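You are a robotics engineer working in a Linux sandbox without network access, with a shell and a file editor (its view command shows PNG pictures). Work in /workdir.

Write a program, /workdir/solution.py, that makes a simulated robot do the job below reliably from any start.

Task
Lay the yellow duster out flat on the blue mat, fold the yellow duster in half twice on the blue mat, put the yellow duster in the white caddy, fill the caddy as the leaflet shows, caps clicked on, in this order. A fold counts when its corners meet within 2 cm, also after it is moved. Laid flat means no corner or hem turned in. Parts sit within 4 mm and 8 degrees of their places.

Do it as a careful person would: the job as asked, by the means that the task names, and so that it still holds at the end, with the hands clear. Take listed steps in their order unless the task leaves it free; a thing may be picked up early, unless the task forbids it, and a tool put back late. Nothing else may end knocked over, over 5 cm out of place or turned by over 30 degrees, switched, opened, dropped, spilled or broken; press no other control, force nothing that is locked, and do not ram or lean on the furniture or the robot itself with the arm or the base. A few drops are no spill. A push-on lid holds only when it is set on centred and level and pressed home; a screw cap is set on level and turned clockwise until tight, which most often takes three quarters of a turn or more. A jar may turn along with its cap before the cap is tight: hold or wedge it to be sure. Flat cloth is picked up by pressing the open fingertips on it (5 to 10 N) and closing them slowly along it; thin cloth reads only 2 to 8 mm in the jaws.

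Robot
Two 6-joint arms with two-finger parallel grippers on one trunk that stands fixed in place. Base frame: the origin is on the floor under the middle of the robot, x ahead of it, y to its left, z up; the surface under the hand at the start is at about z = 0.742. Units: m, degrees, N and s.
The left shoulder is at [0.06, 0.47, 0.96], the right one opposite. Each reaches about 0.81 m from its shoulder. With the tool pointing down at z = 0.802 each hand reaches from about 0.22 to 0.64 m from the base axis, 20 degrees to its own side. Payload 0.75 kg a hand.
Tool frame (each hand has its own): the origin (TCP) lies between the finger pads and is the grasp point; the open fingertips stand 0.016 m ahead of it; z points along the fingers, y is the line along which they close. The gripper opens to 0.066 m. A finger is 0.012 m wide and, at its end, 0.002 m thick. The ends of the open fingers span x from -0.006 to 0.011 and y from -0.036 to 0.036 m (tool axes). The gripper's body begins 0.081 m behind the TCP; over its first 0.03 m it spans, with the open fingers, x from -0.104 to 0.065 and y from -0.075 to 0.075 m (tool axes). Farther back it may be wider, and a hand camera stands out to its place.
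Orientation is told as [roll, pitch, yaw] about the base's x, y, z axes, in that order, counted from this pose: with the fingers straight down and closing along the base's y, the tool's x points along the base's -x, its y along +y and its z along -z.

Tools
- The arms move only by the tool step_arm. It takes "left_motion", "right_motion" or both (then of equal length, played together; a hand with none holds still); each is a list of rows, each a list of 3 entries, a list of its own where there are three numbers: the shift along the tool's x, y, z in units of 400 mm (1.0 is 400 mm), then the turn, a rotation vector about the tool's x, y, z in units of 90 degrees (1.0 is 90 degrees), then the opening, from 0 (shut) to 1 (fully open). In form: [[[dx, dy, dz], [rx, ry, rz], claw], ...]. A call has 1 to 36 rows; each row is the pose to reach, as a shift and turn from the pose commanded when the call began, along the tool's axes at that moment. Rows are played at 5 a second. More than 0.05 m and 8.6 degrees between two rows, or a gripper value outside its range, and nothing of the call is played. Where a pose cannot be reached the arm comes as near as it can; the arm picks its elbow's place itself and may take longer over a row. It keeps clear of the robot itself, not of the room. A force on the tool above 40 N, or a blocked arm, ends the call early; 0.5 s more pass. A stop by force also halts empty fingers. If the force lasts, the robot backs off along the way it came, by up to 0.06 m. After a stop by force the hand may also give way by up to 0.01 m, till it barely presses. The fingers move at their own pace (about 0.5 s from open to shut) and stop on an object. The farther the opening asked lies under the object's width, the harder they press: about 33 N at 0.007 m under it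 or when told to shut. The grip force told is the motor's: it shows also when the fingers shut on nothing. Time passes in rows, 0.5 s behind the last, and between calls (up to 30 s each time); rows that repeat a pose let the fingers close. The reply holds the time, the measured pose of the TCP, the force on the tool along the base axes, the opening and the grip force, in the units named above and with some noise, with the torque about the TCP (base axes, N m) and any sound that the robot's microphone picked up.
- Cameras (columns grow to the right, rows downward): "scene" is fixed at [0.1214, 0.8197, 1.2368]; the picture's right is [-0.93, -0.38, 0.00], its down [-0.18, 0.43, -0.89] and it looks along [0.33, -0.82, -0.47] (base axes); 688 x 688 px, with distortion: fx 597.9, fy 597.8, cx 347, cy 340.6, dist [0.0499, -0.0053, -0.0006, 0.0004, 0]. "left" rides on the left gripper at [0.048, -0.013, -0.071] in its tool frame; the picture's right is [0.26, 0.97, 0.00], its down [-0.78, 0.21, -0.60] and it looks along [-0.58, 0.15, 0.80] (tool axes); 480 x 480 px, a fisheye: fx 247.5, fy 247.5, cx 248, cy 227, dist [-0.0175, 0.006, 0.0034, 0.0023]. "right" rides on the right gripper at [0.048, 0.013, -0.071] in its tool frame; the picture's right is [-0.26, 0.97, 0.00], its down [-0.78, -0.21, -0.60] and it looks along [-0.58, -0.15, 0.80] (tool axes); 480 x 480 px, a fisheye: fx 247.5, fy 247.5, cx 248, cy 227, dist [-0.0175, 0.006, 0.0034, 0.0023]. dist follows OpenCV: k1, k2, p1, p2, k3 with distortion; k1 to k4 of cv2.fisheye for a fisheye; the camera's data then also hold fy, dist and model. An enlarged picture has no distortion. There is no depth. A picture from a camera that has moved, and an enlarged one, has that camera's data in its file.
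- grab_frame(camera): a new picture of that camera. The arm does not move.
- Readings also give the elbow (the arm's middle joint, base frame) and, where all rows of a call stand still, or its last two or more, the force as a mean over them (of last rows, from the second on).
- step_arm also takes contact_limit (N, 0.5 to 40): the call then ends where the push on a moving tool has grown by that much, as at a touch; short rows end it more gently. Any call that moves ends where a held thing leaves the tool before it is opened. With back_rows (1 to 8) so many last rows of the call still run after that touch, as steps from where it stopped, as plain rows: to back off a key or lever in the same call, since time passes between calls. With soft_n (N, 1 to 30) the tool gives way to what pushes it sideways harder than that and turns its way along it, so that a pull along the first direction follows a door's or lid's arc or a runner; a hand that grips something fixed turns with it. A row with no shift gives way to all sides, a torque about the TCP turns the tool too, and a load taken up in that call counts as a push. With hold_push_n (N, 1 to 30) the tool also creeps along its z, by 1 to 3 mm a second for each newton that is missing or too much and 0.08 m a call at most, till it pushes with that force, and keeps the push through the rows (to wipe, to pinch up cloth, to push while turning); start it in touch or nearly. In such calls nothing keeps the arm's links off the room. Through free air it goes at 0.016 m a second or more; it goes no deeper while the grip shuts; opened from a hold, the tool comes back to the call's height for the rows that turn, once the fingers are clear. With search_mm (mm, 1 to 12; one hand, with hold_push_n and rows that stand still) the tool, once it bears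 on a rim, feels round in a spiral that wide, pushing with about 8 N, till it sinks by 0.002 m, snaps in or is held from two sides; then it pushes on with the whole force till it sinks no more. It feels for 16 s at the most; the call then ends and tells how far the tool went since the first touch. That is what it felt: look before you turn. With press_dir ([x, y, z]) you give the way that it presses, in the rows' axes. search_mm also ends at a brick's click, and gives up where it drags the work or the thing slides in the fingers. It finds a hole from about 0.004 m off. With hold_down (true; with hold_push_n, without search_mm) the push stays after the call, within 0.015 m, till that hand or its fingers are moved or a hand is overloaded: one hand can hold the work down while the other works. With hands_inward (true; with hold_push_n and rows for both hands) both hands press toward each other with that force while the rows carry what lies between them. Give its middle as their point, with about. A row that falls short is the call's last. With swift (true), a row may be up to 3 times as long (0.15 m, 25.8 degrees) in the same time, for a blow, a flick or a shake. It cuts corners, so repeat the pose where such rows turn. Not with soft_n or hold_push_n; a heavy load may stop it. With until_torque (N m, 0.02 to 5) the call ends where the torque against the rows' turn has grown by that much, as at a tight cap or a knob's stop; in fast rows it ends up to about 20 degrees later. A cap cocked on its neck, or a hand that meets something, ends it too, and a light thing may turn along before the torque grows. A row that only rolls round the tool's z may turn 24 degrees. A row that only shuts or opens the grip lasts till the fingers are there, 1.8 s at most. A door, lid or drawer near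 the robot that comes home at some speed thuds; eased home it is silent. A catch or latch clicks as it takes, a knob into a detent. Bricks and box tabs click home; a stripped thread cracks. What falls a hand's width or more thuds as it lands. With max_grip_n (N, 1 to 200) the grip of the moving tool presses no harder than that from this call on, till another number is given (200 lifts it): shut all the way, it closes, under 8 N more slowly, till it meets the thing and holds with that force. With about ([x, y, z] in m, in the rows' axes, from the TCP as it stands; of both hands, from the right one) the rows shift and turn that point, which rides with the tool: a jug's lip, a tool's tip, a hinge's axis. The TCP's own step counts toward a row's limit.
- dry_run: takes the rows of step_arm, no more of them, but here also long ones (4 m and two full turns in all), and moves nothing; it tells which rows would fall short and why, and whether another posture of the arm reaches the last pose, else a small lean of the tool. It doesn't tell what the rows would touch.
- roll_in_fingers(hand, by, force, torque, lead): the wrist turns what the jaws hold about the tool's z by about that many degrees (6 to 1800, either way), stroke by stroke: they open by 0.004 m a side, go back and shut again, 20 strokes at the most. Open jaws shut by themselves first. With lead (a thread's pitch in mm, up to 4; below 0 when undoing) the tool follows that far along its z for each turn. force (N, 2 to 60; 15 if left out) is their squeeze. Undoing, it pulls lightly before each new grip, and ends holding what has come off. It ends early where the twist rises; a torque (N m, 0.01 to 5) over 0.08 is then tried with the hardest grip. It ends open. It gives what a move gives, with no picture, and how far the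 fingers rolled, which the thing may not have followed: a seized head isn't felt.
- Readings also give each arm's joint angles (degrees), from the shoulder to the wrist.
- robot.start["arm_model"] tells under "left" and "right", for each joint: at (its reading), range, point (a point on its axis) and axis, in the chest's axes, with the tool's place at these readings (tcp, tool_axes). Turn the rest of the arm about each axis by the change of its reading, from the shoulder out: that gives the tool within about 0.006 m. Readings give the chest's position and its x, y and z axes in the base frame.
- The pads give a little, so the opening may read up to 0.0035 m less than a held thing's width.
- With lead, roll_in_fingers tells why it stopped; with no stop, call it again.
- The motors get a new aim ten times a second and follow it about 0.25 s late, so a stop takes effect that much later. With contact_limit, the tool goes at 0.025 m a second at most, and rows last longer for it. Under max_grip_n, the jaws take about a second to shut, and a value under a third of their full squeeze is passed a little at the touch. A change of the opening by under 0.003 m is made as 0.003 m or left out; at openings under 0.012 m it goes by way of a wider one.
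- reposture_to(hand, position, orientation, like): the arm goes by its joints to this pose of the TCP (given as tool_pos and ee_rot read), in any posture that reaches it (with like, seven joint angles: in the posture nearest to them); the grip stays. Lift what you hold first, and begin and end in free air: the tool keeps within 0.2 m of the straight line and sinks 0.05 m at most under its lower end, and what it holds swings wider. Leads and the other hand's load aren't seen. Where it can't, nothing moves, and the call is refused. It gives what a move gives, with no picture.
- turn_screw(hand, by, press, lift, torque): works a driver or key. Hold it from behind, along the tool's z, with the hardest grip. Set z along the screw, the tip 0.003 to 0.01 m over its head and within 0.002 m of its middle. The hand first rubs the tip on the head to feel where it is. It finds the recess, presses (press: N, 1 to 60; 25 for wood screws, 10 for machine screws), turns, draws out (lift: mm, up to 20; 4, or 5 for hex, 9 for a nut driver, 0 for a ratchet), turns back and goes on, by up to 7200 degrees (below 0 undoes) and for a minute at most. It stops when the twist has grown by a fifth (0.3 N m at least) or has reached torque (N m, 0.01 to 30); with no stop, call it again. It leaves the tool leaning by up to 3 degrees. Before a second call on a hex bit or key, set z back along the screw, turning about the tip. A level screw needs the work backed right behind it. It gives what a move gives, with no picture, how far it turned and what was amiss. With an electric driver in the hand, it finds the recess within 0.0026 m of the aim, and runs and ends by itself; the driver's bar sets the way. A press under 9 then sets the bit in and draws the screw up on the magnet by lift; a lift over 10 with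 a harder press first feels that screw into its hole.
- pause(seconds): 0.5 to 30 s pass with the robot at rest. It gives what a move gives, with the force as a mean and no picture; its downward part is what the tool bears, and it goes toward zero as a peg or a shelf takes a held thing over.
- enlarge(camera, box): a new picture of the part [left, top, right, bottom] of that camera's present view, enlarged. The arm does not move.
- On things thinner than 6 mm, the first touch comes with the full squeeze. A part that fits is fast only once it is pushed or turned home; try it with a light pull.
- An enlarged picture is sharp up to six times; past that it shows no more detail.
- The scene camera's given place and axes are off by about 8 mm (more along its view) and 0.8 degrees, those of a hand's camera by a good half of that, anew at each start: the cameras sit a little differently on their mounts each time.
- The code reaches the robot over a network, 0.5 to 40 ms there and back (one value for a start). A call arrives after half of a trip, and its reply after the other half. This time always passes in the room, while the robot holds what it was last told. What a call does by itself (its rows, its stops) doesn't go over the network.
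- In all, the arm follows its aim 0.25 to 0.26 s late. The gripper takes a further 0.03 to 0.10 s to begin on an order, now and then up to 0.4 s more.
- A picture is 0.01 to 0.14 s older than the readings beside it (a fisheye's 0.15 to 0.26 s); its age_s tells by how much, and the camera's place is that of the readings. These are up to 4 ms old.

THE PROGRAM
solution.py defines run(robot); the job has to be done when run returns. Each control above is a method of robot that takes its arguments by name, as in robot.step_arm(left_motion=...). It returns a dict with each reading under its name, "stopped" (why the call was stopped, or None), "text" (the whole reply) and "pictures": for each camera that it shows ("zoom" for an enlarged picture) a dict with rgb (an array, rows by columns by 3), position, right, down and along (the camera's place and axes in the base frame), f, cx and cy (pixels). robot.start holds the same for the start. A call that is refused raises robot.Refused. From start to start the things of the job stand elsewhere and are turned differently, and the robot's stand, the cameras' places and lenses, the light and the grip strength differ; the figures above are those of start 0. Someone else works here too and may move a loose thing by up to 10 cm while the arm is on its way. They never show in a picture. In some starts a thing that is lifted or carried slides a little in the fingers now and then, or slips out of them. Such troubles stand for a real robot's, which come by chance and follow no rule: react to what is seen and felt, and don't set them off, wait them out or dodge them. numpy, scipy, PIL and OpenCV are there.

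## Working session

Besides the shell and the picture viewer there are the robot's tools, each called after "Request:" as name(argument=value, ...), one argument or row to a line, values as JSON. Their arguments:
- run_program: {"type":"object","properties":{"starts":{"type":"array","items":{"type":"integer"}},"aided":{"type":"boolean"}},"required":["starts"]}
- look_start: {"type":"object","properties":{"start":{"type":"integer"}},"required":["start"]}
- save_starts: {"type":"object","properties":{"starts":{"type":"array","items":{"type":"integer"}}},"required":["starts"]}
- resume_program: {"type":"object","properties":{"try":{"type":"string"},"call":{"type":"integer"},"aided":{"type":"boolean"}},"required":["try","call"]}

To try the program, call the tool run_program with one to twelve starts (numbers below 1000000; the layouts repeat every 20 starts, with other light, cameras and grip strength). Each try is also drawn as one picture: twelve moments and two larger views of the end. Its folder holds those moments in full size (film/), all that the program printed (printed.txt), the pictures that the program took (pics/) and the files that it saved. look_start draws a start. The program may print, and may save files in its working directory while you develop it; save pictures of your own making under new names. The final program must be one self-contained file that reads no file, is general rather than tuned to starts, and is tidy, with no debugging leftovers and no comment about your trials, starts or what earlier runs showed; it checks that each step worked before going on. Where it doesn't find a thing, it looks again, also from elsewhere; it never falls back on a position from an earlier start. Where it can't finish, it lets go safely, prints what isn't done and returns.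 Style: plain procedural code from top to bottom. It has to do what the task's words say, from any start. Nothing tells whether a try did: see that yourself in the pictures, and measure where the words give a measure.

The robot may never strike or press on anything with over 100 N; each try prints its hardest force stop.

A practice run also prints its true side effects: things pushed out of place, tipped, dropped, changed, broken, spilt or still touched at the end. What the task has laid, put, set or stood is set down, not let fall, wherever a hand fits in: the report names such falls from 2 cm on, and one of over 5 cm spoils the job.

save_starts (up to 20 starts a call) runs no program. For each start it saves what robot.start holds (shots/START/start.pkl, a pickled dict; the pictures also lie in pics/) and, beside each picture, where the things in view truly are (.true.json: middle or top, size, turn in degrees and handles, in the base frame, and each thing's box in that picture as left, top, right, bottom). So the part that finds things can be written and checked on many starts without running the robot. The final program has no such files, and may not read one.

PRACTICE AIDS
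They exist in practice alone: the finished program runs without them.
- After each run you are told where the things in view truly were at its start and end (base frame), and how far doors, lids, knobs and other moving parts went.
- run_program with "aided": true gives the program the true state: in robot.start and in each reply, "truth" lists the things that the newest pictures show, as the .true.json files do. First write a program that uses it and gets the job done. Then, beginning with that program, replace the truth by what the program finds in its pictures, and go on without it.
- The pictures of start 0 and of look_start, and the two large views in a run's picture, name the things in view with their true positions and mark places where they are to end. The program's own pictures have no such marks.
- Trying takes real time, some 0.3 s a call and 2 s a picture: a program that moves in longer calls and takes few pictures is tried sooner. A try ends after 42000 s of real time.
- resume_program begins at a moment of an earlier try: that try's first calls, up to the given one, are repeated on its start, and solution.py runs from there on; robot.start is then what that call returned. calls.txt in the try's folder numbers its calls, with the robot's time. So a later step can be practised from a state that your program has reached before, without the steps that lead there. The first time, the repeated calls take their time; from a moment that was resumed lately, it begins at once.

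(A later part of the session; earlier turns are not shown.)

```bash
cd /workdir && cat src/k_partsee.py src/m_main.py
```

```text
# ---------------------------------------------------------------- seeing the parts

GRAIN = 0.00025


def part_table(name):
    """Signed distance to a part's surface, by height along its axis (from -0.04) and distance from the axis."""
    if name not in S["tables"]:
        heights, radii = np.array(SHAPES[name]).T / 1000
        z, r = np.meshgrid(np.arange(-0.04, 0.16, GRAIN), np.arange(0, 0.06, GRAIN), indexing="ij")
        inside = r < np.interp(z, heights, radii, left=-1, right=-1)
        S["tables"][name] = GRAIN * np.where(inside, 0.5 - ndimage.distance_transform_edt(inside), ndimage.distance_transform_edt(~inside) - 0.5)
    return S["tables"][name]


def off_part(name, place, points):
    """Signed distance from points to a part whose place is its foot and its axis."""
    along = (points - place[0]) @ place[1]
    across = norm(points - place[0] - along[..., None] * place[1])
    beyond = np.hypot(np.maximum(0, np.abs(along - 0.06) - 0.1), np.maximum(0, across - 0.06))
    return ndimage.map_coordinates(part_table(name), [(along + 0.04) / GRAIN, across / GRAIN], order=1, mode="nearest") + beyond


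def middle_of(name, place):
    return place[0] + place[1] * PARTS[name][1] / 2


def off_outline(name, place, eye, directions):
    """By how much rays pass a part; below zero where they go through it."""
    depth, reach = directions @ (middle_of(name, place) - eye), PARTS[name][1] / 2 + 0.01
    for count in (25, 9):
        depths = depth[:, None] + np.linspace(-reach, reach, count)
        offs = off_part(name, place, eye + directions[:, None] * depths[..., None])
        depth, reach = depths[np.arange(len(depth)), offs.argmin(1)], 2 * reach / (count - 1)
    return offs.min(1)


def on_label(name, place, eye, directions):
    """Tells which rays pass a part at the height of its label, whose edges are no outline."""
    bands, lean = COLOURS[name][1:], directions @ place[1]
    height = ((eye - place[0]) @ place[1] - lean * (directions @ (eye - place[0]))) / (1.0001 - lean ** 2)
    return (len(bands) > 1) & (bands[0][1] - 6 < 1000 * height) & (1000 * height < bands[-1][0] + 6)


def colour_mask(view, colour):
    """Where a picture shows a colour. The table, the mat and the caddy are plain; the ground is these and the wooden side table."""
    if colour not in view:
        h, s, v = hsv(view)
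        plain = ((s < 0.3) & (v > 66)) | ((h > 200) & (h < 245) & (s > 0.25) & (v > 40))
        glaring = (h < 34) & (s > 0.45) & (v > 140)
        view[colour] = {"teal": (h > 162) & (h < 194) & (s > 0.38) & (v > 22), "orange": (h > 20) & ((h < 39.5) & (s > 0.62) & (v > 35) | glaring),
                        "red": ((h < 17) | (h > 340)) & (s > 0.36) & (v > 18), "dark": (v < 62) & (s < 0.36),
                        "plain": plain, "ground": plain | ((h > 20) & (h < 48) & (s < 0.43) & (v > 80))}[colour]
    return view[colour]


def outline_rays(view, mask):
    """Rays to the points where a mask borders on the table, the mat or the caddy."""
    contours = [c[:, 0] for c in cv2.findContours(tidy(mask).astype(np.uint8), cv2.RETR_LIST, cv2.CHAIN_APPROX_NONE)[0] if len(c) > 12]
    if not contours:
        return np.zeros((0, 3))
    points = np.vstack(contours)
    gy, gx = np.gradient(cv2.GaussianBlur(mask.astype(np.float32), (0, 0), 2))
    outward = -unit(np.c_[gx[points[:, 1], points[:, 0]], gy[points[:, 1], points[:, 0]]])
    steps = np.arange(-3, 4.1, 0.5)
    lines = points[:, None] + outward[:, None] * steps[:, None]
    profile = sample(view["rgb"].astype(np.float32), lines)
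    change = profile[:, -2:].mean(1) - profile[:, :2].mean(1)
    share = np.clip(((profile - profile[:, :2].mean(1, keepdims=True)) * change[:, None]).sum(2) / (norm(change)[:, None] ** 2 + 1e-6), 0, 1)
    keep = sample(colour_mask(view, "plain").astype(np.float32), lines[:, -2:]).min(1) > 0.6
    return rays(view, (points + outward * (steps[-1] + 0.25 - share.sum(1) * 0.5)[:, None])[keep])


def rings_of(name, place, count=24):
    """Points round a part at each step of its shape."""
    a = unit(np.cross(place[1], [0.3, 0.9, 0.1] if abs(place[1][2]) > 0.5 else UP))
    around = np.outer(np.cos(np.arange(count) * 2 * np.pi / count), a) + np.outer(np.sin(np.arange(count) * 2 * np.pi / count), np.cross(place[1], a))
    return np.array([place[0] + z / 1000 * place[1] + r / 1000 * around for z, r in SHAPES[name]])


def in_well(name, place):
    """Tells whether a part's foot is down in its well."""
    return name in WELLS and "caddy" in S and norm((place[0] - well_floor(name))[:2]) < 0.012 and place[0][2] < RIM_Z - 0.002


def drawn(view, name, place):
    """A picture of a part: 2 where it shows its colour, 1 elsewhere on it, 0 beside it."""
    sunk = 1000 * (RIM_Z - place[0][2]) if in_well(name, place) else 0
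    image = np.zeros(view["rgb"].shape[:2], np.uint8)
    rings = np.round(np.clip(project(view, rings_of(name, place)), -2000, 2000)).astype(np.int32)
    heights = np.array(SHAPES[name])[:, 0]
    for i in np.argsort(-np.abs((heights[1:] + heights[:-1]) / 2000 - (view["p"] - place[0]) @ place[1])):
        coloured = any(max(low, sunk - 3) <= heights[i] and heights[i + 1] <= high for low, high in COLOURS[name][1:])
        cv2.fillConvexPoly(image, cv2.convexHull(rings[i:i + 2].reshape(-1, 2)), 1 + coloured)
    return image


def fit_part(name, views, place, spread, gate=0.008, axes=np.eye(3)):
    """Fit a part's place to its outline. Its middle shifts along and turns about the axes, within about so much each.

    Returns the place, and the share of its coloured skin that is seen where it should be."""
    edges = []
    for view in views:
        mask = colour_mask(view, COLOURS[name][0])
        if name == "blower":
            mask = mask | (colour_mask(view, "dark") & ~grow(finger_mask(view), 4 + int(view["f"] / 60)))
        found = thin_out(outline_rays(view, mask), 1500)
        if in_well(name, place):
            at_rim = view["p"] + found * ((RIM_Z - view["p"][2]) / found[:, 2:])
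            found = found[norm(at_rim[:, :2] - well_floor(name)[:2]) > WELLS[name][1] + 0.003]
        if len(found):
            offs = np.abs(off_outline(name, place, view["p"], found))
            rivals = [np.abs(off_outline(other, there, view["p"], found)) for other, there in S["parts"].items()
                      if other != name and COLOURS[other][0] == COLOURS[name][0]]
            edges.append((view["p"], thin_out(found[offs < np.min(rivals + [np.full(len(offs), gate)], axis=0)], 160)))
    edges = [(eye, found, np.where(on_label(name, place, eye, found), -0.0007, -1)) for eye, found in edges if len(found) > 5]
    spread = np.array(spread, float)

    def placed(x):
        axis = rotvec(axes @ np.radians(x[3:] * spread[3:])) @ place[1]
        return middle_of(name, place) + axes @ (x[:3] * spread[:3]) - axis * PARTS[name][1] / 2, axis

    def errors(x, scale):
        e = np.concatenate([np.maximum(off_outline(name, placed(x), eye, found), least) for eye, found, least in edges])
        return np.r_[np.sign(e) * np.sqrt(np.log1p((e / scale) ** 2)), 2 * x]

    x = np.zeros(6)
    for scale in (gate / 2, 0.0012, 0.0005) if edges else ():
        x = least_squares(errors, x, args=(scale,), max_nfev=8, ftol=1e-3).x
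    return placed(x), skin_share(name, views, placed(x))


def skin_share(name, views, place):
    """Of the part's coloured skin that is not hidden, the share that shows its colour."""
    right = wrong = 0.0
    for view in views:
        skin = ~grow(drawn(view, name, place) < 2, 2)
        for other, there in S["parts"].items():
            if other != name and norm(middle_of(other, there) - view["p"]) < norm(middle_of(name, place) - view["p"]):
                skin &= drawn(view, other, there) == 0
        right += (skin & colour_mask(view, COLOURS[name][0])).sum() / (skin.sum() + 20)
        wrong += (skin & colour_mask(view, "plain")).sum() / (skin.sum() + 20)
    return (right + 0.01) / (right + wrong + 0.02)


def likeness(name, views, place):
    """How well pictures bear a part out at a place: its colour shows on its skin in two of them at least, and not just beside it."""
    marks, shows = [], []
    for view in views:
        body, distance = drawn(view, name, place), norm(middle_of(name, place) - view["p"])
        colour, slack = colour_mask(view, COLOURS[name][0]), int(0.003 * view["f"] / distance) + 1
        skin, beside = body == 2, grow(body > 0, 3 * slack) & ~grow(body > 0, slack)
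        for other, there in S["parts"].items():
            free = ~grow(drawn(view, other, there) > 0, slack)
            skin, beside = skin & free if norm(middle_of(other, there) - view["p"]) < distance else skin, beside & free
        about = grow(colour, slack)
        right, wrong, over = [(a & b).sum() / (a.sum() + 20) for a, b in ((skin, about), (skin, colour_mask(view, "ground") & ~about), (beside, colour))]
        marks.append(right - wrong - 2 * over)
        shows.append(right)
    return sum(marks) / max(2, sum(abs(mark) > 0.1 for mark in marks)) * min(1.0, sorted(shows)[-2] / 0.4)


def likely_spots(name, views, count=5):
    """The spots on the table over which the pictures show most of a part's colour that no other part accounts for."""
    plan, (colour, *bands), score = PLAN[::2, ::2], COLOURS[name], 0
    for view in views:
        taken = [drawn(view, other, place) for other, place in S["parts"].items()]
        sign = (colour_mask(view, colour) - 0.7 * colour_mask(view, "ground")) * (~grow(np.any(taken, axis=0), 1) if taken else 1)
        for height in np.concatenate([np.arange(low + 5, high - 2, 8) for low, high in bands]):
            score = score + sample(sign.astype(np.float32), project(view, np.dstack([plan, np.full(plan.shape[:2], TABLE_Z + height / 1000)])))
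    score = cv2.GaussianBlur(score, (0, 0), PARTS[name][0] / 0.008)
    peaks = (score == ndimage.maximum_filter(score, 11)) & (score > 0)
    return plan[peaks][np.argsort(-score[peaks])[:count]]


def locate_parts(views, names):
    """Search the table for parts, the largest first, and enter those that are found."""
    for name in sorted(names, key=lambda name: -PARTS[name][0] * PARTS[name][1]):
        places = [fit_part(name, views, (at_height(xy, ground_at(xy)), UP), (0.005, 0.005, 0, 0, 0, 0))[0] for xy in likely_spots(name, views)]
        marks = [likeness(name, views, place) for place in places]
        if marks: dbg('located', name, [(round(float(m), 2), off_truth(name, p)) for m, p in sorted(zip(marks, places), key=lambda a: -a[0])[:3]])  #DBG
        if marks and max(marks) > 0.4:
            S["parts"][name] = places[np.argmax(marks)]


def viewpoint(hand, target, distance, swing=0.0):
    """A pose from which the hand looks at a point from about so far, and from one side if it swings."""
    for tilt in np.arange(20, 56, 5):
        R = facing(bearing(hand, target) + swing * (60 - tilt) / 40, tilt)
        p = target - distance * R[:, 2]
        p = at_height(p, max(p[2], 0.9))
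        if reachable(hand, p, R, 0.01):
            return p, R, JAW
    R = facing(bearing(hand, target), 10)
    return pulled_in(hand, at_height(target, max(target[2] + distance, 0.9)), R), R, JAW


def search_parts(names):
    """Look for parts where they were last, and then all over the table. Tells whether all were found."""
    for spot in [S["last seen"][name] for name in names if name in S["last seen"]][:1] + list(S["mat"][:2] + np.array([[0.11, 0.33], [0.03, 0.05], [-0.08, 0.36], [0.2, 0.36], [0.05, -0.28], [-0.1, -0.05]])):
        hand = "left" if spot[1] > min(S["mat"][1] - 0.08, 0) else "right"
        views, box = [], box_round(spot, 0.19, 0.83)
        for swing in (-55, 0, 55):
            travel({hand: viewpoint(hand, at_height(spot, TABLE_Z), 0.27, swing), OTHER[hand]: rest_pose(OTHER[hand])}, hold=1)
            views.append(look(hand, box))
        locate_parts(views, [name for name in names if name not in S["parts"]])
        if all(name in S["parts"] for name in names):
            return True
    return False


# ---------------------------------------------------------------- seeing the caddy

WELLS = {"bottle": (0.0785, 0.0191), "tube": (0.030, 0.0163), "brush": (-0.015, 0.0123), "blower": (-0.071, 0.0243)}      # across, radius
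WELL_ROW = 0.147                         # from the middle of the tray
TRAY_HALF = 0.102
RIM_Z, FLOOR_Z = 0.770, 0.745


def well_floor(name):
    return at_height(caddy_point([WELL_ROW, WELLS[name][0]]), FLOOR_Z)


def rim_points(wells):
    """Points along the rims of some wells, and the directions across them, in the caddy's plan."""
    ring = direction(np.arange(0, 360, 10)).T
    return np.vstack([[WELL_ROW, WELLS[name][0]] + WELLS[name][1] * ring for name in wells]), np.tile(ring, (len(wells), 1))


def brightness(view):
    """How bright the white things are; not a number on all else."""
    grey = cv2.GaussianBlur(view["rgb"].astype(np.float32), (0, 0), 0.7).min(2) * np.float32(np.mean(S["gain"].get(view["camera"], 1)))
    return np.where(hsv(view)[1] < 0.35, grey, np.float32("nan"))


def fit_caddy(views, caddy, wells, steps):
    """Fit the caddy's place, turn and rim height to the bright rims of its wells. Returns these, and how much the rims stand out.

    Each step is a spacing, and how many times it is tried to each side in place, in turn and in height."""
    points, across = rim_points(wells)
    lines = np.array([points + o * across for o in (-0.002, 0, 0.002)])
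    pivot = points.mean(0)
    images = [brightness(view) for view in views]
    best = np.r_[caddy[:2] + turn_z(caddy[2])[:2, :2] @ pivot, caddy[2:], RIM_Z][:4]
    for step, *counts in steps:
        shifts = np.stack(np.meshgrid(*[np.arange(-count, count + 1) for count in counts[:1] + counts]), -1).reshape(-1, 4)
        tries = best + step * shifts * [1, 1, 1000, 1]
        places = np.array([np.dstack([t[:2] + (lines - pivot) @ turn_z(t[2])[:2, :2].T, np.full(lines.shape[:2], t[3])]) for t in tries])
        scores = np.zeros(len(tries))
        for view, image in zip(views, images):
            seen = sample(image, project(view, places.reshape(3 * len(tries), -1, 3))).reshape(len(tries), 3, -1)
            scores += np.nan_to_num(np.clip(seen[:, 1] - np.fmax(seen[:, 0], seen[:, 2]), -8, 30)).mean(1) / len(views)
        pick = (scores - 0.3 * ((tries[:, 3] - RIM_Z) / 0.002) ** 2).argmax()
        best = tries[pick]
    return np.r_[best[:2] - turn_z(best[2])[:2, :2] @ pivot, best[2:]], scores[pick]


def locate_caddy(views):
    """Search the table for the caddy. Returns its place and turn, or None."""
    ridges = 0
    for view in views:
        flat = sample(np.nan_to_num(brightness(view)), project(view, np.dstack([PLAN, np.full(PLAN.shape[:2], RIM_Z)])))
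        ridges = ridges + np.minimum(cv2.morphologyEx(flat, cv2.MORPH_TOPHAT, disc(3)), 25)
    ridges = cv2.GaussianBlur(ridges, (0, 0), 1) - cv2.GaussianBlur(ridges, (0, 0), 5)
    walls = [(TRAY_HALF + 0.002) * side + np.outer(np.linspace(-0.1, 0.1, 30), side[::-1]) for side in direction(np.arange(0, 360, 90)).T]
    rims, found = np.vstack([rim_points(WELLS)[0]] + walls), []
    for turn in np.arange(-30, 31, 1.0):
        stencil = np.zeros((281, 281), np.float32)
        np.add.at(stencil, tuple(np.round(rims @ turn_z(turn)[:2, :2].T / CELL + 140).astype(int).T), 1)
        score = cv2.filter2D(ridges, -1, stencil, borderType=cv2.BORDER_CONSTANT)
        found.append((score.max(), *PLAN[np.unravel_index(score.argmax(), score.shape)], turn))
    dbg('caddy', (max(found)[1:] - np.r_[S['mat'] + [-.047, -.335, 0]]).round(4), round(max(found)[0] / np.median([f[0] for f in found]), 2))  #DBG
    return np.array(max(found)[1:]) if max(found)[0] > 2.5 * np.median([guess[0] for guess in found]) else None


def shift_caddy(caddy):
    """Enter a new place of the caddy. What stands in it goes along."""
    for name in S["stowed"]:
        foot, axis = S["parts"][name]
        S["parts"][name] = at_height(caddy, 0) + turn_z(caddy[2] - S["caddy"][2]) @ (foot - at_height(S["caddy"], 0)), axis
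    S["caddy"] = caddy[:3]


def find_caddy():
    """Look for the caddy to the right of the mat."""
    spot = S["caddy"][:2] if "caddy" in S else S["mat"][:2] - [0, MAT_HALF[1] + 0.12]
    for shift in ([0, 0], [0.1, 0], [0, -0.1], [-0.05, 0.15]):
        views = []
        for swing in (-25, 25):
            travel({"right": viewpoint("right", at_height(spot + shift, RIM_Z), 0.27, swing), "left": rest_pose("left")}, hold=1)
            views.append(look("right", box_round(spot + shift, 0.22, RIM_Z)))
        caddy = locate_caddy(views)
        if caddy is not None:
            return shift_caddy(caddy)
    raise GiveUp("the caddy was not found")


# ---------------------------------------------------------------- the job


def withdraw():
    """Set down what a hand may still hold, and take both hands clear."""
    for hand in HANDS:
        if S["aim"][hand][2] == 0 and width(hand) > 0.0008:
            move({hand: (at_height(pose(hand)[0], MAT_Z + 0.015),)}, step=0.01, contact_limit=10)
            let_go([hand], JAW)
    travel({hand: rest_pose(hand) for hand in HANDS})


def run(robot):
    begin(robot)
    try:
        views = calibrate()
        heap = describe_cloth(views) or find_cloth(S["mat"][:2])
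        find_caddy()
        search_parts(list(SHAPES))
        clear_mat(views, heap["centre"])
        stow_duster(find_cloth(heap["centre"]))
        S["duster stowed"] = True
        checkpoint('duster')  #DBG
        find_caddy()
        fill_caddy()
        print("The folded duster and the kit are in the caddy.")
    except (GiveUp, robot.Refused) as trouble:
        left = ["duster"] * ("duster stowed" not in S) + [name for name in SHAPES if name not in S["stowed"]]
        print("Stopped: %s. Not in place: %s." % (trouble, ", ".join(left)))
    withdraw()
    mark('END')  #DBG
```

```bash
cd /workdir && cat src/a_head.py src/b_kin.py src/c_motion.py
```

```text
"""Lay out and fold the duster, put it in the caddy, then stand the cleaning kit in the caddy's wells.

Lengths are in metres and angles in degrees unless a name says otherwise. All poses are true poses in
the base frame: the motion layer makes up for joint offsets, sag and friction.
"""
import cv2
import numpy as np
from scipy import ndimage, signal
from scipy.optimize import least_squares
from scipy.spatial.transform import Rotation

HANDS = ("left", "right")
SIDE = {"left": 1, "right": -1}
OTHER = {"left": "right", "right": "left"}
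UP = np.array([0.0, 0.0, 1.0])

MAT_Z = 0.742
TABLE_Z = 0.740
MAT_HALF = np.array([0.2193, 0.2143])

JAW = 0.066
TIP = np.array([0.0025, 0.0, 0.016])     # middle of the fingertips, tool frame
HEEL = 0.008                             # how far their edge runs toward the hand's camera

S = {}                                   # everything that is learnt while the program runs


class GiveUp(Exception):
    """A step cannot be finished."""


# ---------------------------------------------------------------- geometry and kinematics

DOWN = np.diag([-1.0, 1.0, -1.0])
FLANGE = np.array([[0.0, 0.0, 1.0], [0.0, 1.0, 0.0], [-1.0, 0.0, 0.0]])
SOFTNESS = np.radians([0, 0.15, 0.165, 0, 0.5, 0])      # how far the joints that bear weight give to a newton metre
ARM_SPAN = 0.592                         # farthest shoulder-to-wrist distance that is used


def rotvec(v):
    return cv2.Rodrigues(np.asarray(v, float))[0]


def rotlog(R):
    return Rotation.from_matrix(R).as_rotvec()


def turn_z(deg):
    return rotvec([0, 0, np.radians(deg)])


def unit(v):
    v = np.asarray(v, float)
    return v / (np.linalg.norm(v, axis=-1, keepdims=True) + 1e-12)


def norm(v):
    return np.linalg.norm(v, axis=-1)


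def wrap(deg, period=360):
    return (deg + period / 2) % period - period / 2


def angle_of(v):
    return np.degrees(np.arctan2(v[1], v[0]))


def direction(deg):
    return np.array([np.cos(np.radians(deg)), np.sin(np.radians(deg))])


def at_height(xy, z):
    return np.array([xy[0], xy[1], z])


def facing(heading, tilt=0.0, twist=0.0):
    """Tool axes with the fingers leaning by tilt toward heading; without twist they close level, across it."""
    return turn_z(heading) @ rotvec([0, -np.radians(tilt), 0]) @ turn_z(twist) @ DOWN


def bearing(hand, p):
    return angle_of(np.asarray(p)[:2] - S["shoulder"][hand][:2])


def forward(hand, q):
    """TCP, tool axes and the joints' axes and points for six joint angles (radians)."""
    s = -SIDE[hand]
    shoulder = S["shoulder"][hand]
    R1 = rotvec([0, 0, s * q[0]])
    R2 = R1 @ rotvec([0, q[1], 0])
    R3 = R2 @ rotvec([0, q[2] - np.pi / 2, 0])
    R5 = R3 @ rotvec([s * q[3], 0, 0]) @ rotvec([0, q[4], 0])
    elbow = shoulder + R2 @ [0.06, 0, 0.3]
    wrist = elbow + 0.3 * R3[:, 0]
    R = R5 @ rotvec([s * q[5], 0, 0]) @ FLANGE
    return wrist + 0.2 * R[:, 2], R, (R1[:, 1], R5[:, 1], elbow, wrist)


def inverse(hand, p, R, near=None):
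    """Joint angles (radians) for a tool pose, in the wrist posture nearest to near."""
    s = -SIDE[hand]
    w = p - 0.2 * R[:, 2] - S["shoulder"][hand]
    yaw, out, d = np.arctan2(w[1], w[0]), np.hypot(w[0], w[1]), norm(w)
    upper, lower, crank = np.hypot(0.06, 0.3), 0.3, np.arctan2(0.06, 0.3)
    at_shoulder = np.arccos(np.clip((upper ** 2 + d ** 2 - lower ** 2) / (2 * upper * d), -1, 1))
    at_elbow = np.arccos(np.clip((upper ** 2 + lower ** 2 - d ** 2) / (2 * upper * lower), -1, 1))
    q2, q3 = np.arctan2(out, w[2]) - at_shoulder - crank, np.pi - at_elbow + crank
    M = (rotvec([0, 0, yaw]) @ rotvec([0, q2 + q3 - np.pi / 2, 0])).T @ R @ FLANGE.T
    roll, pitch = np.arctan2(M[1, 0], -M[2, 0]), np.arccos(np.clip(M[0, 0], -1, 1))
    twist = np.arctan2(M[0, 1], M[0, 2])
    both = wrap(np.array([[s * yaw, q2, q3, s * roll, pitch, s * twist],
                          [s * yaw, q2, q3, s * roll + np.pi, -pitch, s * twist + np.pi]]), 2 * np.pi)
    return both[np.argmin(np.abs(both[:, 3] - (0 if near is None else near[3])))]


def reachable(hand, p, R, margin=0.0):
    d = norm(p - 0.2 * R[:, 2] - S["shoulder"][hand])
    q = np.degrees(inverse(hand, p, R))
    return (0.16 < d < ARM_SPAN - margin and q[1] - np.degrees(S["offset"][hand][1]) < 69 - 200 * margin
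            and 8 < q[4] < 120 and abs(q[5]) < 165 and abs(q[3]) < 80)


def least_tilt(hand, points, heading, most=45, margin=0.012, least=0):
    """The smallest lean toward heading with which the hand reaches all the points, or None."""
    for tilt in np.arange(least, most + 0.1, 2.5):
        if all(reachable(hand, p, facing(heading, tilt), margin) for p in points):
            return tilt
    return None


def pressed(hand, goal, force):
    """The pose to aim at so that the soft arm bears straight down on goal with a force."""
    q = inverse(hand, *goal[:2])
    p, _, (hinge, wrist_hinge, elbow, wrist) = forward(hand, q)
    for joint, axis, point in ((1, hinge, S["shoulder"][hand]), (2, hinge, elbow), (4, wrist_hinge, wrist)):
        q[joint] -= force * SOFTNESS[joint] * np.cross(axis, p - point)[2]
    return (*forward(hand, q)[:2], goal[2])


def sag(hand, q):
    """How far gravity pulls each joint off its command (radians)."""
    p, R, (hinge, wrist_hinge, elbow, wrist) = forward(hand, q)
    shoulder = S["shoulder"][hand]
    loads = [(7.8, (shoulder + elbow) / 2), (6.9, (elbow + wrist) / 2), (8.8, wrist + 0.07 * R[:, 2] - 0.01 * R[:, 0])]

    def torque(axis, point, first):
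        return sum(w * (axis[1] * (c - point)[0] - axis[0] * (c - point)[1]) for w, c in loads[first:])

    return SOFTNESS * [0, torque(hinge, shoulder, 0), torque(hinge, elbow, 1), 0, torque(wrist_hinge, wrist, 2), 0]


def hand_balls(p, R, opening):
    """Balls (x, y, z, radius) that fill out a hand."""
    half = opening / 2
    local = np.array([[0.002, half + 0.003, 0.008, 0.009], [0.002, half + 0.009, -0.012, 0.014], [0.0, half + 0.016, -0.036, 0.021],
                      [0.0, half + 0.018, -0.064, 0.024], [0.0, 0.05, -0.10, 0.032]])
    local = np.vstack([local, local * [1, -1, 1, 1],
                       [[0.05, 0, -0.082, 0.026], [0, 0, -0.105, 0.04], [0, 0, -0.15, 0.04], [0, 0, -0.2, 0.04],
                        [-0.05, 0, -0.135, 0.025], [-0.088, 0, -0.122, 0.036]]])
    return np.c_[p + local[:, :3] @ R.T, local[:, 3]]


def finger_points(p, R, opening):
    """Points along the edges of the slim ends of the two fingers."""
    tip = np.array([[0.008, 0, 0.016], [0.008, 0.003, 0.016], [-0.004, 0, 0.016], [-0.004, 0.003, 0.016]])
    knee = np.array([[0.012, 0, -0.014], [0.012, 0.023, -0.014], [-0.015, 0, -0.014], [-0.015, 0.012, -0.014]])
    finger = np.linspace(tip, knee, 6).reshape(-1, 3) + [0, opening / 2, 0]
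    return p + np.vstack([finger, finger * [1, -1, 1]]) @ R.T


def fine_balls(p, R, opening):
    """Like hand_balls, with the ends of the fingers traced closely."""
    points, balls = finger_points(p, R, opening), hand_balls(p, R, opening)
    return np.vstack([np.c_[points, np.zeros(len(points))], balls[balls[:, 3] > 0.02]])


def arm_balls(hand, p, R, opening):
    elbow, wrist = forward(hand, inverse(hand, p, R))[2][2:]
    return np.vstack([hand_balls(p, R, opening), np.c_[np.linspace(elbow, wrist, 7), np.full(7, 0.04)]])


def gap(balls, others):
    """The least distance between two sets of balls."""
    if not len(others):
        return 1.0
    return (norm(balls[:, None, :3] - others[None, :, :3]) - balls[:, None, 3] - others[None, :, 3]).min()


def arms_gap(left, right):
    return gap(arm_balls("left", *left), arm_balls("right", *right))


# ---------------------------------------------------------------- motion

FRICTION = np.radians([0.28, 0.27, 0.48, 0.14, 0.14, 0.34])     # how far a moving joint trails its command, without load


def begin(robot):
    start = robot.start
    chest = np.array(start["chest position"])
    S.clear()
    S.update(robot=robot, shoulder={}, offset={}, mount={}, mount_read={}, command={}, aim={}, lead={},
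             joints={}, lens=start["pictures"], gain={}, scene_fix=np.zeros(6), parts={}, tables={}, adrift=set(), clicks=0)
    S.update({"last seen": {}, "stowed": set(), "side shift": np.zeros(3), "crease aside": 0.003})
    for hand in HANDS:
        S["shoulder"][hand] = np.round(chest, 2) + [0.06, 0.47 * SIDE[hand], 0]
        S["offset"][hand] = np.zeros(6)
        S["lead"][hand] = np.zeros(6)
    take_readings(start)
    for hand in HANDS:
        p, R = read_pose(hand)
        picture = start["pictures"][hand]
        S["mount_read"][hand] = (R.T @ (picture["position"] - p), R.T @ camera_axes(picture))
        S["mount"][hand] = np.zeros(6)
        S["aim"][hand] = (p, R, min(start[hand + "_grip_width"], JAW))
        lose_track(hand)


def read_pose(hand):
    reply = S["reply"]
    R = Rotation.from_euler("xyz", reply[hand + "_ee_rot"], degrees=True).as_matrix() @ DOWN
    return np.array(reply[hand + "_tool_pos"]), R


def take_readings(reply):
    S["reply"] = reply
    S["clicks"] += any(sound in str(reply.get("heard")) for sound in ("click", "snap"))
    for hand in HANDS:
        told = np.radians(np.delete(reply[hand + "_joint angles"], 2))
        S["joints"][hand] = inverse(hand, *read_pose(hand), told)


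def pose(hand):
    """Where the TCP truly is, and its axes."""
    return forward(hand, S["joints"][hand] + S["offset"][hand])[:2]


def width(hand):
    return S["reply"][hand + "_grip_width"]


def tcp_for(tips, R):
    """The TCP that puts the middle of the fingertips at tips."""
    return np.asarray(tips, float) - R @ TIP


def friction(hand, q):
    return FRICTION + [0, 0.5, 0, 0, 0, 0] * np.abs(sag(hand, q))


def command_for(hand, q):
    """The pose to command so that the motors come to the angles q."""
    return forward(hand, q - sag(hand, q) + friction(hand, q) * S["lead"][hand])[:2]


def lose_track(hand, opening=None):
    """After a move that the robot ended or steered by itself, go on from where the hand is."""
    S["aim"][hand] = (*pose(hand), S["aim"][hand][2] if opening is None else opening)
    S["lead"][hand] = np.zeros(6)
    S["command"][hand] = command_for(hand, S["joints"][hand])
    S["adrift"].add(hand)


def find_track(hand):
    """In free air, command a pose outright, so that the commanded pose is known again and the wrist is not flipped."""
    q = inverse(hand, *read_pose(hand))
    p, R = command_for(hand, q)
    try:
        reply = S["robot"].reposture_to(hand=hand, position=p.tolist(), like=np.insert(np.degrees(q), 2, 0).tolist(),
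                                        orientation=Rotation.from_matrix(R @ DOWN).as_euler("xyz", degrees=True).tolist())
    except S["robot"].Refused:
        return
    take_readings(reply)
    S["command"][hand] = (p, R)
    S["adrift"].discard(hand)


def send(rows, **options):
    """Play commanded poses (position, axes, opening), as many for each hand. Returns why it stopped, or None."""
    count = len(next(iter(rows.values())))
    size = int(np.ceil(count / np.ceil(count / 36)))
    for first in range(0, count, size):
        motions = {}
        for hand, poses in rows.items():
            p0, R0 = S["command"][hand]
            motions[hand + "_motion"] = [
                [(R0.T @ (p - p0) / 0.4).tolist(), (rotlog(R0.T @ R) / (np.pi / 2)).tolist(),
                 float(np.clip(opening / JAW, 0, 1))] for p, R, opening in poses[first:first + size]]
        reply = S["robot"].step_arm(**motions, **options)
        take_readings(reply)
        stopped = reply["stopped"] or ("out of reach" if "out of reach" in reply["text"] else None)
        for hand, poses in rows.items():
            S["command"][hand] = poses[first:first + size][-1][:2]
            if stopped:
                lose_track(hand, poses[first:first + size][-1][2])
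        if reply["stopped"] and len(rows) == 1:
            lose_track(OTHER[next(iter(rows))])       # a stop also resets the command of the hand that holds still
        if stopped:
            return stopped
    return None


def follow(paths, hold=0, **options):
    """Move through true poses, one a row, and then rest for hold rows."""
    rows = {}
    for hand, path in paths.items():
        before = inverse(hand, *S["aim"][hand][:2], S["joints"][hand])
        rows[hand] = []
        for p, R, opening in path:
            q = inverse(hand, p, R, before)
            lead = S["lead"][hand]
            extra = (lead - np.clip(lead, -1, 1)) * np.exp(-np.abs(q - before).max() / np.radians(12))
            S["lead"][hand] = np.clip(lead + (q - before) / np.radians(0.12), np.minimum(extra, 0) - 1, np.maximum(extra, 0) + 1)
            rows[hand].append((*command_for(hand, q - S["offset"][hand]), opening))
            before = q
        S["aim"][hand] = path[-1]
    rows = split_long_rows(rows)
    return send({hand: r + [r[-1]] * hold for hand, r in rows.items()}, **options)


def blend(a, b, t):
    return a[0] + (b[0] - a[0]) * t, a[1] @ rotvec(rotlog(a[1].T @ b[1]) * t), a[2] + (b[2] - a[2]) * t


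def stride(a, b, step, turn):
    return max(norm(b[0] - a[0]) / step, np.degrees(norm(rotlog(a[1].T @ b[1]))) / turn)


def split_long_rows(rows):
    last = {hand: (*S["command"][hand], r[0][2]) for hand, r in rows.items()}
    out = {hand: [] for hand in rows}
    for i in range(len(next(iter(rows.values())))):
        parts = int(max(stride(last[h], rows[h][i], 0.0495, 8.5) for h in rows)) + 1
        for hand in rows:
            out[hand] += [blend(last[hand], rows[hand][i], k / parts) for k in range(1, parts + 1)]
            last[hand] = rows[hand][i]
    return out


def move(goals, step=0.042, turn=7.2, hold=0, **options):
    """Move hands along straight lines through waypoints (position, axes, opening); None keeps a value."""
    ways = {}
    for hand, points in goals.items():
        ways[hand] = [S["aim"][hand]]
        for point in points if isinstance(points, list) else [points]:
            point = tuple(point) + (None,) * (3 - len(point))
            ways[hand].append(tuple(old if new is None else new for old, new in zip(ways[hand][-1], point)))
    legs = max(len(way) for way in ways.values()) - 1
    for way in ways.values():
        way += [way[-1]] * (legs + 1 - len(way))
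    lengths = [max(max(stride(w[i], w[i + 1], step, turn), abs(w[i + 1][2] - w[i][2]) / 0.03, 1e-3)
                   for w in ways.values()) for i in range(legs)]
    ends = np.cumsum([0] + lengths)
    count = int(np.ceil(ends[-1] + (1.0 if ends[-1] > 1 else 0)))
    pace = np.minimum(1, np.minimum(np.arange(count) + 0.7, (count - np.arange(count) - 0.5) / 1.3))
    marks = np.interp(np.cumsum(pace) / pace.sum() * ends[-1], ends, np.arange(legs + 1))
    paths = {hand: [blend(way[min(int(m), legs - 1)], way[min(int(m), legs - 1) + 1], m - min(int(m), legs - 1))
                    for m in marks] for hand, way in ways.items()}
    return follow(paths, hold, **options)


def set_jaws(openings, rows=1, hold=0, **options):
    """Open or shut the fingers over so many rows while the arms hold their commands."""
    poses = {}
    for hand, opening in openings.items():
        p, R, before = S["aim"][hand]
        poses[hand] = [(*S["command"][hand], o) for o in list(np.linspace(before, opening, rows + 1)[1:]) + [opening] * hold]
        S["aim"][hand] = (p, R, opening)
    return send(poses, **options)


def miss(hand):
    """From where the TCP is to where it should be."""
    return S["aim"][hand][0] - pose(hand)[0]


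def settle(hands, tolerance=0.001, tries=3, slack=0.0):
    """Take out what sag and friction have left of the error, in free air. The height may stay off by slack."""
    for _ in range(tries):
        rows = {}
        for hand in hands:
            p, R, opening = S["aim"][hand]
            p = p - np.clip(miss(hand)[2], -slack, slack) * UP
            if norm(p - pose(hand)[0]) < tolerance and norm(rotlog(R.T @ pose(hand)[1])) < np.radians(1):
                continue
            now = S["joints"][hand]
            q = inverse(hand, p, R, now) - S["offset"][hand]
            lead = (inverse(hand, *S["command"][hand], now) + sag(hand, now) - now) / friction(hand, now)
            way = np.sign(q - now) * (np.abs(q - now) > np.radians(0.07))
            S["lead"][hand] = np.where(way == 0, 0.8 * lead, way * np.clip(way * lead, 0.85, 3))
            rows[hand] = [(*command_for(hand, q), opening)]
        if not rows:
            return
        send(split_long_rows(rows))
```

```bash
cd /workdir && cat src/d_camera.py src/e_calib.py src/f_clear.py
```

```text
# ---------------------------------------------------------------- cameras


def camera_axes(picture):
    u, _, v = np.linalg.svd(np.array([picture["right"], picture["down"], picture["along"]]).T)
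    return u @ v


def place_view(view):
    """Give a view the true place and axes of its camera."""
    name = view["camera"]
    if name == "scene":
        view["p"] = view["position"] + S["scene_fix"][:3]
        view["R"] = rotvec(S["scene_fix"][3:]) @ camera_axes(view)
    else:
        view["tool"] = forward(name, view["q"] + S["offset"][name])[:2]
        p, R = mount_pose(name, S["mount"][name])
        view["p"], view["R"] = view["tool"][0] + view["tool"][1] @ p, view["tool"][1] @ R
    return view


def mount_pose(hand, fix):
    p, R = S["mount_read"][hand]
    return p + fix[:3], rotvec(fix[3:]) @ R


def look(camera, around=None):
    """A new picture with its camera's true pose; with points given, the part that shows them, enlarged."""
    side = size = S["lens"][camera]["rgb"].shape[0]
    if around is not None:
        pixels = np.clip(project(place_view(dict(S["lens"][camera], camera=camera, q=S["joints"].get(camera))), around), 0, size)
        side = np.clip(np.ptp(pixels, axis=0).max(), size / 6, size)
    if side < 0.75 * size:
        corner = np.clip((pixels.min(0) + pixels.max(0) - side) / 2, 0, size - side)
        picture = S["robot"].enlarge(camera=camera, box=[int(b) for b in np.r_[corner, corner + side]])["pictures"]["zoom"]
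    else:
        picture = S["robot"].grab_frame(camera=camera)["pictures"][camera]
    view = dict(picture, camera=camera, hands=[(*pose(hand), width(hand)) for hand in HANDS])
    if camera != "scene":
        p, R = S["mount_read"][camera]
        tool_axes = camera_axes(view) @ R.T
        view["q"] = inverse(camera, view["position"] - tool_axes @ p, tool_axes, S["joints"][camera])
    return place_view(view)


def camera_rays(view, pixels):
    """Unit rays in the camera's own axes."""
    d = (np.asarray(pixels, float).reshape(-1, 2) - [view["cx"], view["cy"]]) / [view["f"], view.get("fy", view["f"])]
    if view.get("model") == "fisheye":
        k, r = view["dist"], np.maximum(norm(d), 1e-9)
        t = r
        for _ in range(8):
            t = r / (1 + t ** 2 * (k[0] + t ** 2 * (k[1] + t ** 2 * (k[2] + t ** 2 * k[3]))))
        return np.c_[d * (np.sin(t) / r)[:, None], np.cos(t)]
    if "dist" in view and len(d):
        d = cv2.undistortPoints(d[:, None], np.eye(3), np.asarray(view["dist"], float))[:, 0]
    return unit(np.c_[d, np.ones(len(d))])


def camera_pixels(view, X):
    """Pixels of points given in the camera's own axes."""
    if view.get("model") == "fisheye":
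        k, r = view["dist"], np.maximum(np.hypot(X[..., 0], X[..., 1]), 1e-9)
        t = np.minimum(np.arctan2(r, X[..., 2]), 1.5)
        s = t * (1 + t ** 2 * (k[0] + t ** 2 * (k[1] + t ** 2 * (k[2] + t ** 2 * k[3])))) / r
        x, y = X[..., 0] * s, X[..., 1] * s
    else:
        depth = np.maximum(X[..., 2], 1e-3)
        x, y = np.clip(X[..., 0] / depth, -2, 2), np.clip(X[..., 1] / depth, -2, 2)
        if "dist" in view:
            k, r2 = view["dist"], x * x + y * y
            s = 1 + r2 * (k[0] + r2 * (k[1] + r2 * k[4]))
            x, y = x * s + 2 * k[2] * x * y + k[3] * (r2 + 2 * x * x), y * s + k[2] * (r2 + 2 * y * y) + 2 * k[3] * x * y
    return np.stack([x * view["f"] + view["cx"], y * view.get("fy", view["f"]) + view["cy"]], -1)


def project(view, points):
    return camera_pixels(view, (np.asarray(points, float) - view["p"]) @ view["R"])


def rays(view, pixels):
    return camera_rays(view, pixels) @ view["R"].T


def on_plane(view, pixels, z):
    d = rays(view, pixels)
    return view["p"] + d * ((z - view["p"][2]) / np.minimum(d[:, 2], -1e-3))[:, None]


def sample(image, pixels, outside=0):
    """Values of an image at an (n, m, 2) array of pixels."""
    pixels = pixels.astype(np.float32)
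    return cv2.remap(image, pixels[..., 0], pixels[..., 1], cv2.INTER_LINEAR, borderValue=(outside,) * 3)


def hsv(view):
    """Hue in degrees, saturation from 0 to 1 and value, with the table white-balanced to grey 160."""
    if "hsv" not in view:
        rgb = cv2.GaussianBlur(view["rgb"].astype(np.float32), (0, 0), 0.8) * np.float32(S["gain"].get(view["camera"], 1))
        view["hsv"] = cv2.split(cv2.cvtColor(rgb, cv2.COLOR_RGB2HSV))
    return view["hsv"]


def finger_mask(view):
    """Where a picture shows fingers."""
    mask = np.zeros(view["rgb"].shape[:2], np.uint8)
    for tool in view["hands"]:
        for finger in np.split(finger_points(*tool), 2):
            if (((finger - view["p"]) @ view["R"])[:, 2] > 0.01).all():
                cv2.fillConvexPoly(mask, cv2.convexHull(np.clip(project(view, finger), -2000, 2000).astype(np.int32)), 1)
    return mask > 0


def disc(radius):
    return cv2.getStructuringElement(cv2.MORPH_ELLIPSE, (2 * radius + 1, 2 * radius + 1))


def tidy(mask, radius=1):
    return cv2.morphologyEx(mask.astype(np.uint8), cv2.MORPH_OPEN, disc(radius)) > 0


def grow(mask, radius):
    return cv2.dilate(mask.astype(np.uint8), disc(radius)) > 0


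def mat_mask(view):
    h, s, v = hsv(view)
    return tidy((h > 196) & (h < 244) & (s > 0.27) & (v > 45))


def balance_white(views):
    """Take each camera's colour cast from the grey table round the mat."""
    greys = {}
    for view in views:
        mat, (h, s, v) = mat_mask(view), hsv(view)
        if mat.sum() > 1000:
            ring = grow(mat, 8) & ~grow(mat, 3) & (s < 0.25) & (v > np.median(v[mat]))
            greys.setdefault(view["camera"], []).append(view["rgb"][ring])
    for camera, pixels in greys.items():
        if len(np.vstack(pixels)) > 200:
            S["gain"][camera] = 160 / np.median(np.vstack(pixels), axis=0)
    for view in views:
        del view["hsv"]


# ---------------------------------------------------------------- calibration on the mat's edges and the fingers

FINGER_EDGES = np.array([[[7.53, 2.14, 16.08], [11.29, 23.25, -14.0]],      # outline of a finger, from its pad (mm)
                         [[7.53, 1.21, 16.08], [-3.01, 1.21, 16.08]],
                         [[-3.01, 1.21, 16.08], [-17.84, 5.47, -24.0]]]) / 1000

# Offset from the mat's middle (outward to the hand's own side), height, heading off the arm's line, tilt, twist.
CALIBRATION_POSES = [(-0.13, 0.14, 1.05, 0, 5, 0), (-0.05, 0.16, 0.98, -15, 15, -50), (-0.06, 0.13, 0.91, 15, 25, -10),
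                     (-0.14, 0.13, 0.92, 0, 0, 45), (-0.12, 0.20, 1.02, -20, 20, 85), (-0.16, 0.15, 1.06, 20, -12, 20),
                     (-0.10, 0.13, 0.95, 10, 35, 30)]


def mat_border(view):
    """Sub-pixel points of the mat's outline: those against the table, and those against something dark."""
    mask = mat_mask(view)
    outlines = [c[:, 0] for c in cv2.findContours(mask.astype(np.uint8), cv2.RETR_EXTERNAL, cv2.CHAIN_APPROX_NONE)[0] if cv2.contourArea(c) > 600]
    if not outlines:
        return np.zeros((0, 2)), np.zeros((0, 2))
    points = np.vstack(outlines)[::2]
    gy, gx = np.gradient(cv2.GaussianBlur(mask.astype(np.float32), (0, 0), 2.5))
    outward = -unit(np.c_[gx[points[:, 1], points[:, 0]], gy[points[:, 1], points[:, 0]]])
    steps = np.arange(-4, 4.6, 0.5)
    profile = sample(view["rgb"].astype(np.float32), points[:, None] + outward[:, None] * steps[:, None])
    inner, outer = profile[:, :2].mean(1), profile[:, -2:].mean(1)
    found = []
    for channel, keep in ((0, (outer[:, 0] > inner[:, 0] + 35) & (np.ptp(outer, axis=1) < 0.25 * outer.max(1))),
                          (2, outer[:, 2] < 0.6 * inner[:, 2])):
        share = np.clip((profile[keep, :, channel] - inner[keep, channel, None]) / (outer - inner)[keep, channel, None], 0, 1)
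        found.append(points[keep] + outward[keep] * (steps[-1] + 0.25 - share.sum(1) * 0.5)[:, None])
    return found


def mat_corners(mat, inset=0.0):
    signs = np.array([[-1, -1], [1, -1], [1, 1], [-1, 1]])
    return np.c_[mat[:2] + (signs * (MAT_HALF - inset)) @ turn_z(mat[2])[:2, :2].T, np.full(4, MAT_Z)]


def off_segments(directions, starts, ends):
    """Signed angle from each ray to the nearest of some segments, all as seen from the origin."""
    a, b = unit(starts), unit(ends)
    n = unit(np.cross(a, b))
    across = directions @ n.T
    beyond = np.maximum(0, np.maximum(-directions @ np.cross(n, a).T, directions @ np.cross(n, b).T))
    gap = np.hypot(across, beyond)
    pick = np.arange(len(gap)), gap.argmin(1)
    return gap[pick] * np.sign(across[pick])


def off_mat(view, mat):
    corners = mat_corners(mat) - view["p"]
    return off_segments(view["border"] @ view["R"].T, corners, np.roll(corners, -1, 0)) * 250


def finger_edges(opening):
    edges = FINGER_EDGES + [0, opening / 2, 0]
    return np.concatenate([edges, edges * [1, -1, 1]])


def off_fingers(hand, directions):
    p, R = mount_pose(hand, S["mount"][hand])
    edges = finger_edges(JAW) - p
    return off_segments(directions @ R.T, edges[:, 0], edges[:, 1]) * 250


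def thin_out(points, most):
    return points[::int(np.ceil(max(len(points), 1) / most))]


def find_mat(views):
    """The mat's middle and turn, roughly, from cameras that are not calibrated yet."""
    blue = np.vstack([on_plane(v, thin_out(np.argwhere(mat_mask(v))[:, ::-1], 3000), MAT_Z) for v in views])
    blue = blue[(blue[:, 0] > 0.15) & (blue[:, 0] < 0.95) & (np.abs(blue[:, 1]) < 0.5)]
    if len(blue) < 300:
        return None
    return np.r_[np.percentile(blue[:, :2], [2, 98], axis=0).mean(0), 0.0]


def fit_calibration(views):
    """Fit joint offsets, camera mounts and the mat's place. Returns the share of the mat's edge points that fit."""
    fingers = {hand: [np.zeros((0, 3))] for hand in HANDS}
    for view in views:
        table_side, dark_side = mat_border(view)
        view["border"] = camera_rays(view, thin_out(table_side, 90))
        if view["camera"] in HANDS:
            seen = camera_rays(view, dark_side)
            p, R = S["mount_read"][view["camera"]]
            tips = unit(np.array([[0.003, JAW / 2, 0.016], [0.003, -JAW / 2, 0.016]]) - p) @ R
            fingers[view["camera"]].append(seen[(seen @ tips.T).max(1) > np.cos(0.27)])
    fingers = {hand: thin_out(np.vstack(f), 150) for hand, f in fingers.items()}
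    arm_spread = [0.02] * 6 + [0.005] * 3 + [0.006] * 3
    spread = np.array(arm_spread * 2 + [0.007] * 3 + [0.01] * 3 + [0.05, 0.05, 1.0])
    guess = np.r_[np.zeros(30), S["mat"]]

    def apply(x):
        x = guess + x * spread
        for i, hand in enumerate(HANDS):
            S["offset"][hand], S["mount"][hand] = x[12 * i:12 * i + 6], x[12 * i + 6:12 * i + 12]
        S["scene_fix"], S["mat"] = x[24:30], x[30:]
        return np.concatenate([off_mat(place_view(v), S["mat"]) for v in views])

    def errors(x, scale, finger_weight):
        e = np.concatenate([apply(x)] + [finger_weight * off_fingers(h, fingers[h]) for h in HANDS])
        return np.r_[np.sign(e) * scale * np.sqrt(np.log1p((e / scale) ** 2)), x * max(1.5, scale)]

    x = np.zeros(33)
    for scale, finger_weight in ((12, 0), (3, 0.3), (1.5, 0.7), (1, 1)):
        x = least_squares(errors, x, args=(scale, finger_weight), max_nfev=8, ftol=1e-4).x
    return np.mean(np.abs(apply(x)) < 1.5)


def rest_pose(hand):
    p = np.array([0.33, 0.40 * SIDE[hand], 1.05])
    return p, facing(bearing(hand, p)), JAW


def calibrate():
    """Learn how the arms and the cameras differ from what they report, and where the mat lies. Returns the pictures."""
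    lifted = {h: [(at_height(pose(h)[0], max(pose(h)[0][2], 1.0)), None, JAW)] for h in HANDS}
    middle = np.array([0.5, 0.0, 0.0])
    for hand in HANDS:
        find_track(hand)
    views = []
    for attempt in range(3):
        for i, (dx, dy, z, swing, tilt, twist) in enumerate(CALIBRATION_POSES):
            goals = {}
            for hand in HANDS:
                p = np.array([middle[0] + dx - 0.02 * attempt, middle[1] + SIDE[hand] * dy, z])
                R = facing(bearing(hand, p) + SIDE[hand] * swing, tilt, SIDE[hand] * twist)
                while not reachable(hand, p, R, 0.02):
                    p = p - 0.01 * at_height(direction(bearing(hand, p)), 0)
                goals[hand] = lifted.pop(hand, []) + [(p, R, JAW)]
            move(goals, hold=1)
            views += [look(hand) for hand in HANDS]
            if i == 0:
                views.append(look("scene"))
                found = find_mat(views)
                middle = middle if found is None else found
        S["mat"] = find_mat(views)
        if S["mat"] is not None and fit_calibration(views) > 0.75:
            for hand in HANDS:
                p, R, opening = S["aim"][hand]
                S["aim"][hand] = (*forward(hand, inverse(hand, p, R) + S["offset"][hand])[:2], opening)
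            balance_white(views)
            return views
    raise GiveUp("the blue mat was not found")




# ---------------------------------------------------------------- keeping clear

# The parts are round. Their shapes as (height, radius), and their colours with the heights between which these show (mm).
SHAPES = {"bottle": [(0, 15.7), (20, 15.7), (60, 15.7), (74, 15.7), (75, 15), (75, 10), (88, 10), (92, 7), (92, 6), (101, 6)],
          "tube": [(0, 12.7), (22, 12.7), (58, 12.7), (71, 12.7), (72, 12), (72, 9.6), (78.5, 9.6), (82, 8.3)],
          "brush": [(0, 8.6), (25, 8.6), (45, 8.6), (45, 7.5), (56, 7.5), (76, 10.7), (86, 7)],
          "blower": [(0, 20.7), (25, 20.7), (25, 15), (38, 20.8), (48, 21.9), (56, 21.3), (70, 17), (78, 11), (83, 4.5), (115, 1.7)],
          "bottle cap": [(0, 13.3), (29.4, 13.3), (30, 12.7)],
          "tube cap": [(0, 13.3), (14.6, 13.3), (15.2, 12.7)]}
COLOURS = {"bottle": ("teal", (0, 20), (60, 75)), "tube": ("orange", (0, 22), (58, 82)), "brush": ("red", (0, 45)),
           "blower": ("red", (25, 83)), "bottle cap": ("teal", (0, 30)), "tube cap": ("orange", (0, 16))}
PARTS = {name: (max(r for _, r in shape) / 1000, shape[-1][0] / 1000) for name, shape in SHAPES.items()}      # radius and height


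def part_balls(name, place):
    radius, height = PARTS[name]
    return np.array([[*(place[0] + z * place[1]), radius + 0.002] for z in np.arange(height - 0.6 * radius, 0, -radius)])


def fixed_balls():
    """Balls along the edge of the robot's own platform, and over the face of the leaflet behind the mat."""
    x, y = S["mat"][0] + MAT_HALF[0], S["mat"][1]
    return np.array([[0.13, across, 0.80, 0.045] for across in np.arange(-0.6, 0.61, 0.04)]
                    + [[x + 0.045 + 0.55 * z, y + across, TABLE_Z + z, 0.025] for across in np.arange(-0.16, 0.161, 0.04) for z in np.arange(0, 0.2, 0.035)])


def obstacles():
    """Balls that fill out what is fixed, the parts and the caddy's walls."""
    balls = [fixed_balls()] + [part_balls(name, place) for name, place in S["parts"].items()]
    if "caddy" in S:
        rim = caddy_point([[-0.102, 0.102], [0.165, 0.102], [0.165, -0.102], [-0.102, -0.102], [-0.102, 0.102]])
        balls.append([[p[0], p[1], 0.759, 0.012] for a, b in zip(rim, rim[1:]) for p in np.linspace(a, b, 16)])
    return np.vstack(balls)


def caddy_point(local):
    """From the caddy's own plan, whose origin is the middle of the tray, to the base frame."""
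    return S["caddy"][:2] + np.asarray(local, float) @ turn_z(S["caddy"][2])[:2, :2].T


def room_gap(goal):
    return gap(hand_balls(*goal), obstacles())


def way_gap(ways):
    """The least gap between the two arms as they follow equally long lists of waypoints from where they are."""
    ways = {hand: [S["aim"][hand]] + ways.get(hand, []) for hand in HANDS}
    legs = max(len(way) for way in ways.values()) - 1
    ways = {hand: way + [way[-1]] * (legs + 1 - len(way)) for hand, way in ways.items()}
    return min(arms_gap(*[blend(ways[hand][i], ways[hand][i + 1], t) for hand in HANDS])
               for i in range(legs) for t in (0.2, 0.4, 0.6, 0.8, 1.0))


def raised(goal, by):
    return goal[0] + by * UP, goal[1], goal[2]


def pulled_in(hand, p, R, margin=0.01):
    """The nearest point to p, toward the shoulder, that the hand reaches with these axes."""
    for _ in range(60):
        if norm(p - 0.2 * R[:, 2] - S["shoulder"][hand]) < ARM_SPAN - margin:
            break
        p = p - 0.005 * at_height(direction(bearing(hand, p)), 0)
    return p


def glide(hand, start, end):
    """Waypoints from one pose to another along which the joints move evenly, so that the wrist never straightens and flips."""
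    a, b = inverse(hand, *start[:2]), inverse(hand, *end[:2])
    points = []
    for t in (0.25, 0.5, 0.75):
        straight = blend(start, end, t)
        p, R = forward(hand, a + t * (b - a))[:2]
        points.append(straight if reachable(hand, *straight[:2]) else (at_height(p, max(p[2], straight[0][2])), R, straight[2]))
    return points + [end]


def travel(goals, hold=0):
    """Take hands to a pose, or a list of them, by way of a height that clears the table's things, and clear of each other."""
    def way(hand, back):
        rest = goals[hand] if isinstance(goals[hand], list) else [goals[hand]]
        points = []
        for p, R, opening in (S["aim"][hand], rest[0]):
            p = at_height(p, max(p[2], 0.895)) - back * at_height(direction(bearing(hand, p)), 0)
            while inverse(hand, p, R)[4] < np.radians(10) and p[2] < 1.1:
                p = p + 0.01 * UP
            points.append((pulled_in(hand, p, R, 0), R, opening))
        return points[:1] + glide(hand, *points) + rest

    for attempt in range(2):
        for hand in S["adrift"] & set(goals):
            move({hand: way(hand, 0)[0]})
            find_track(hand)
        for back in (0.0, 0.06, 0.12, 0.18):
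            ways = {hand: way(hand, back) for hand in goals}
            if way_gap(ways) > 0.012:
                break
        if not move(ways, hold=hold):
            return
```

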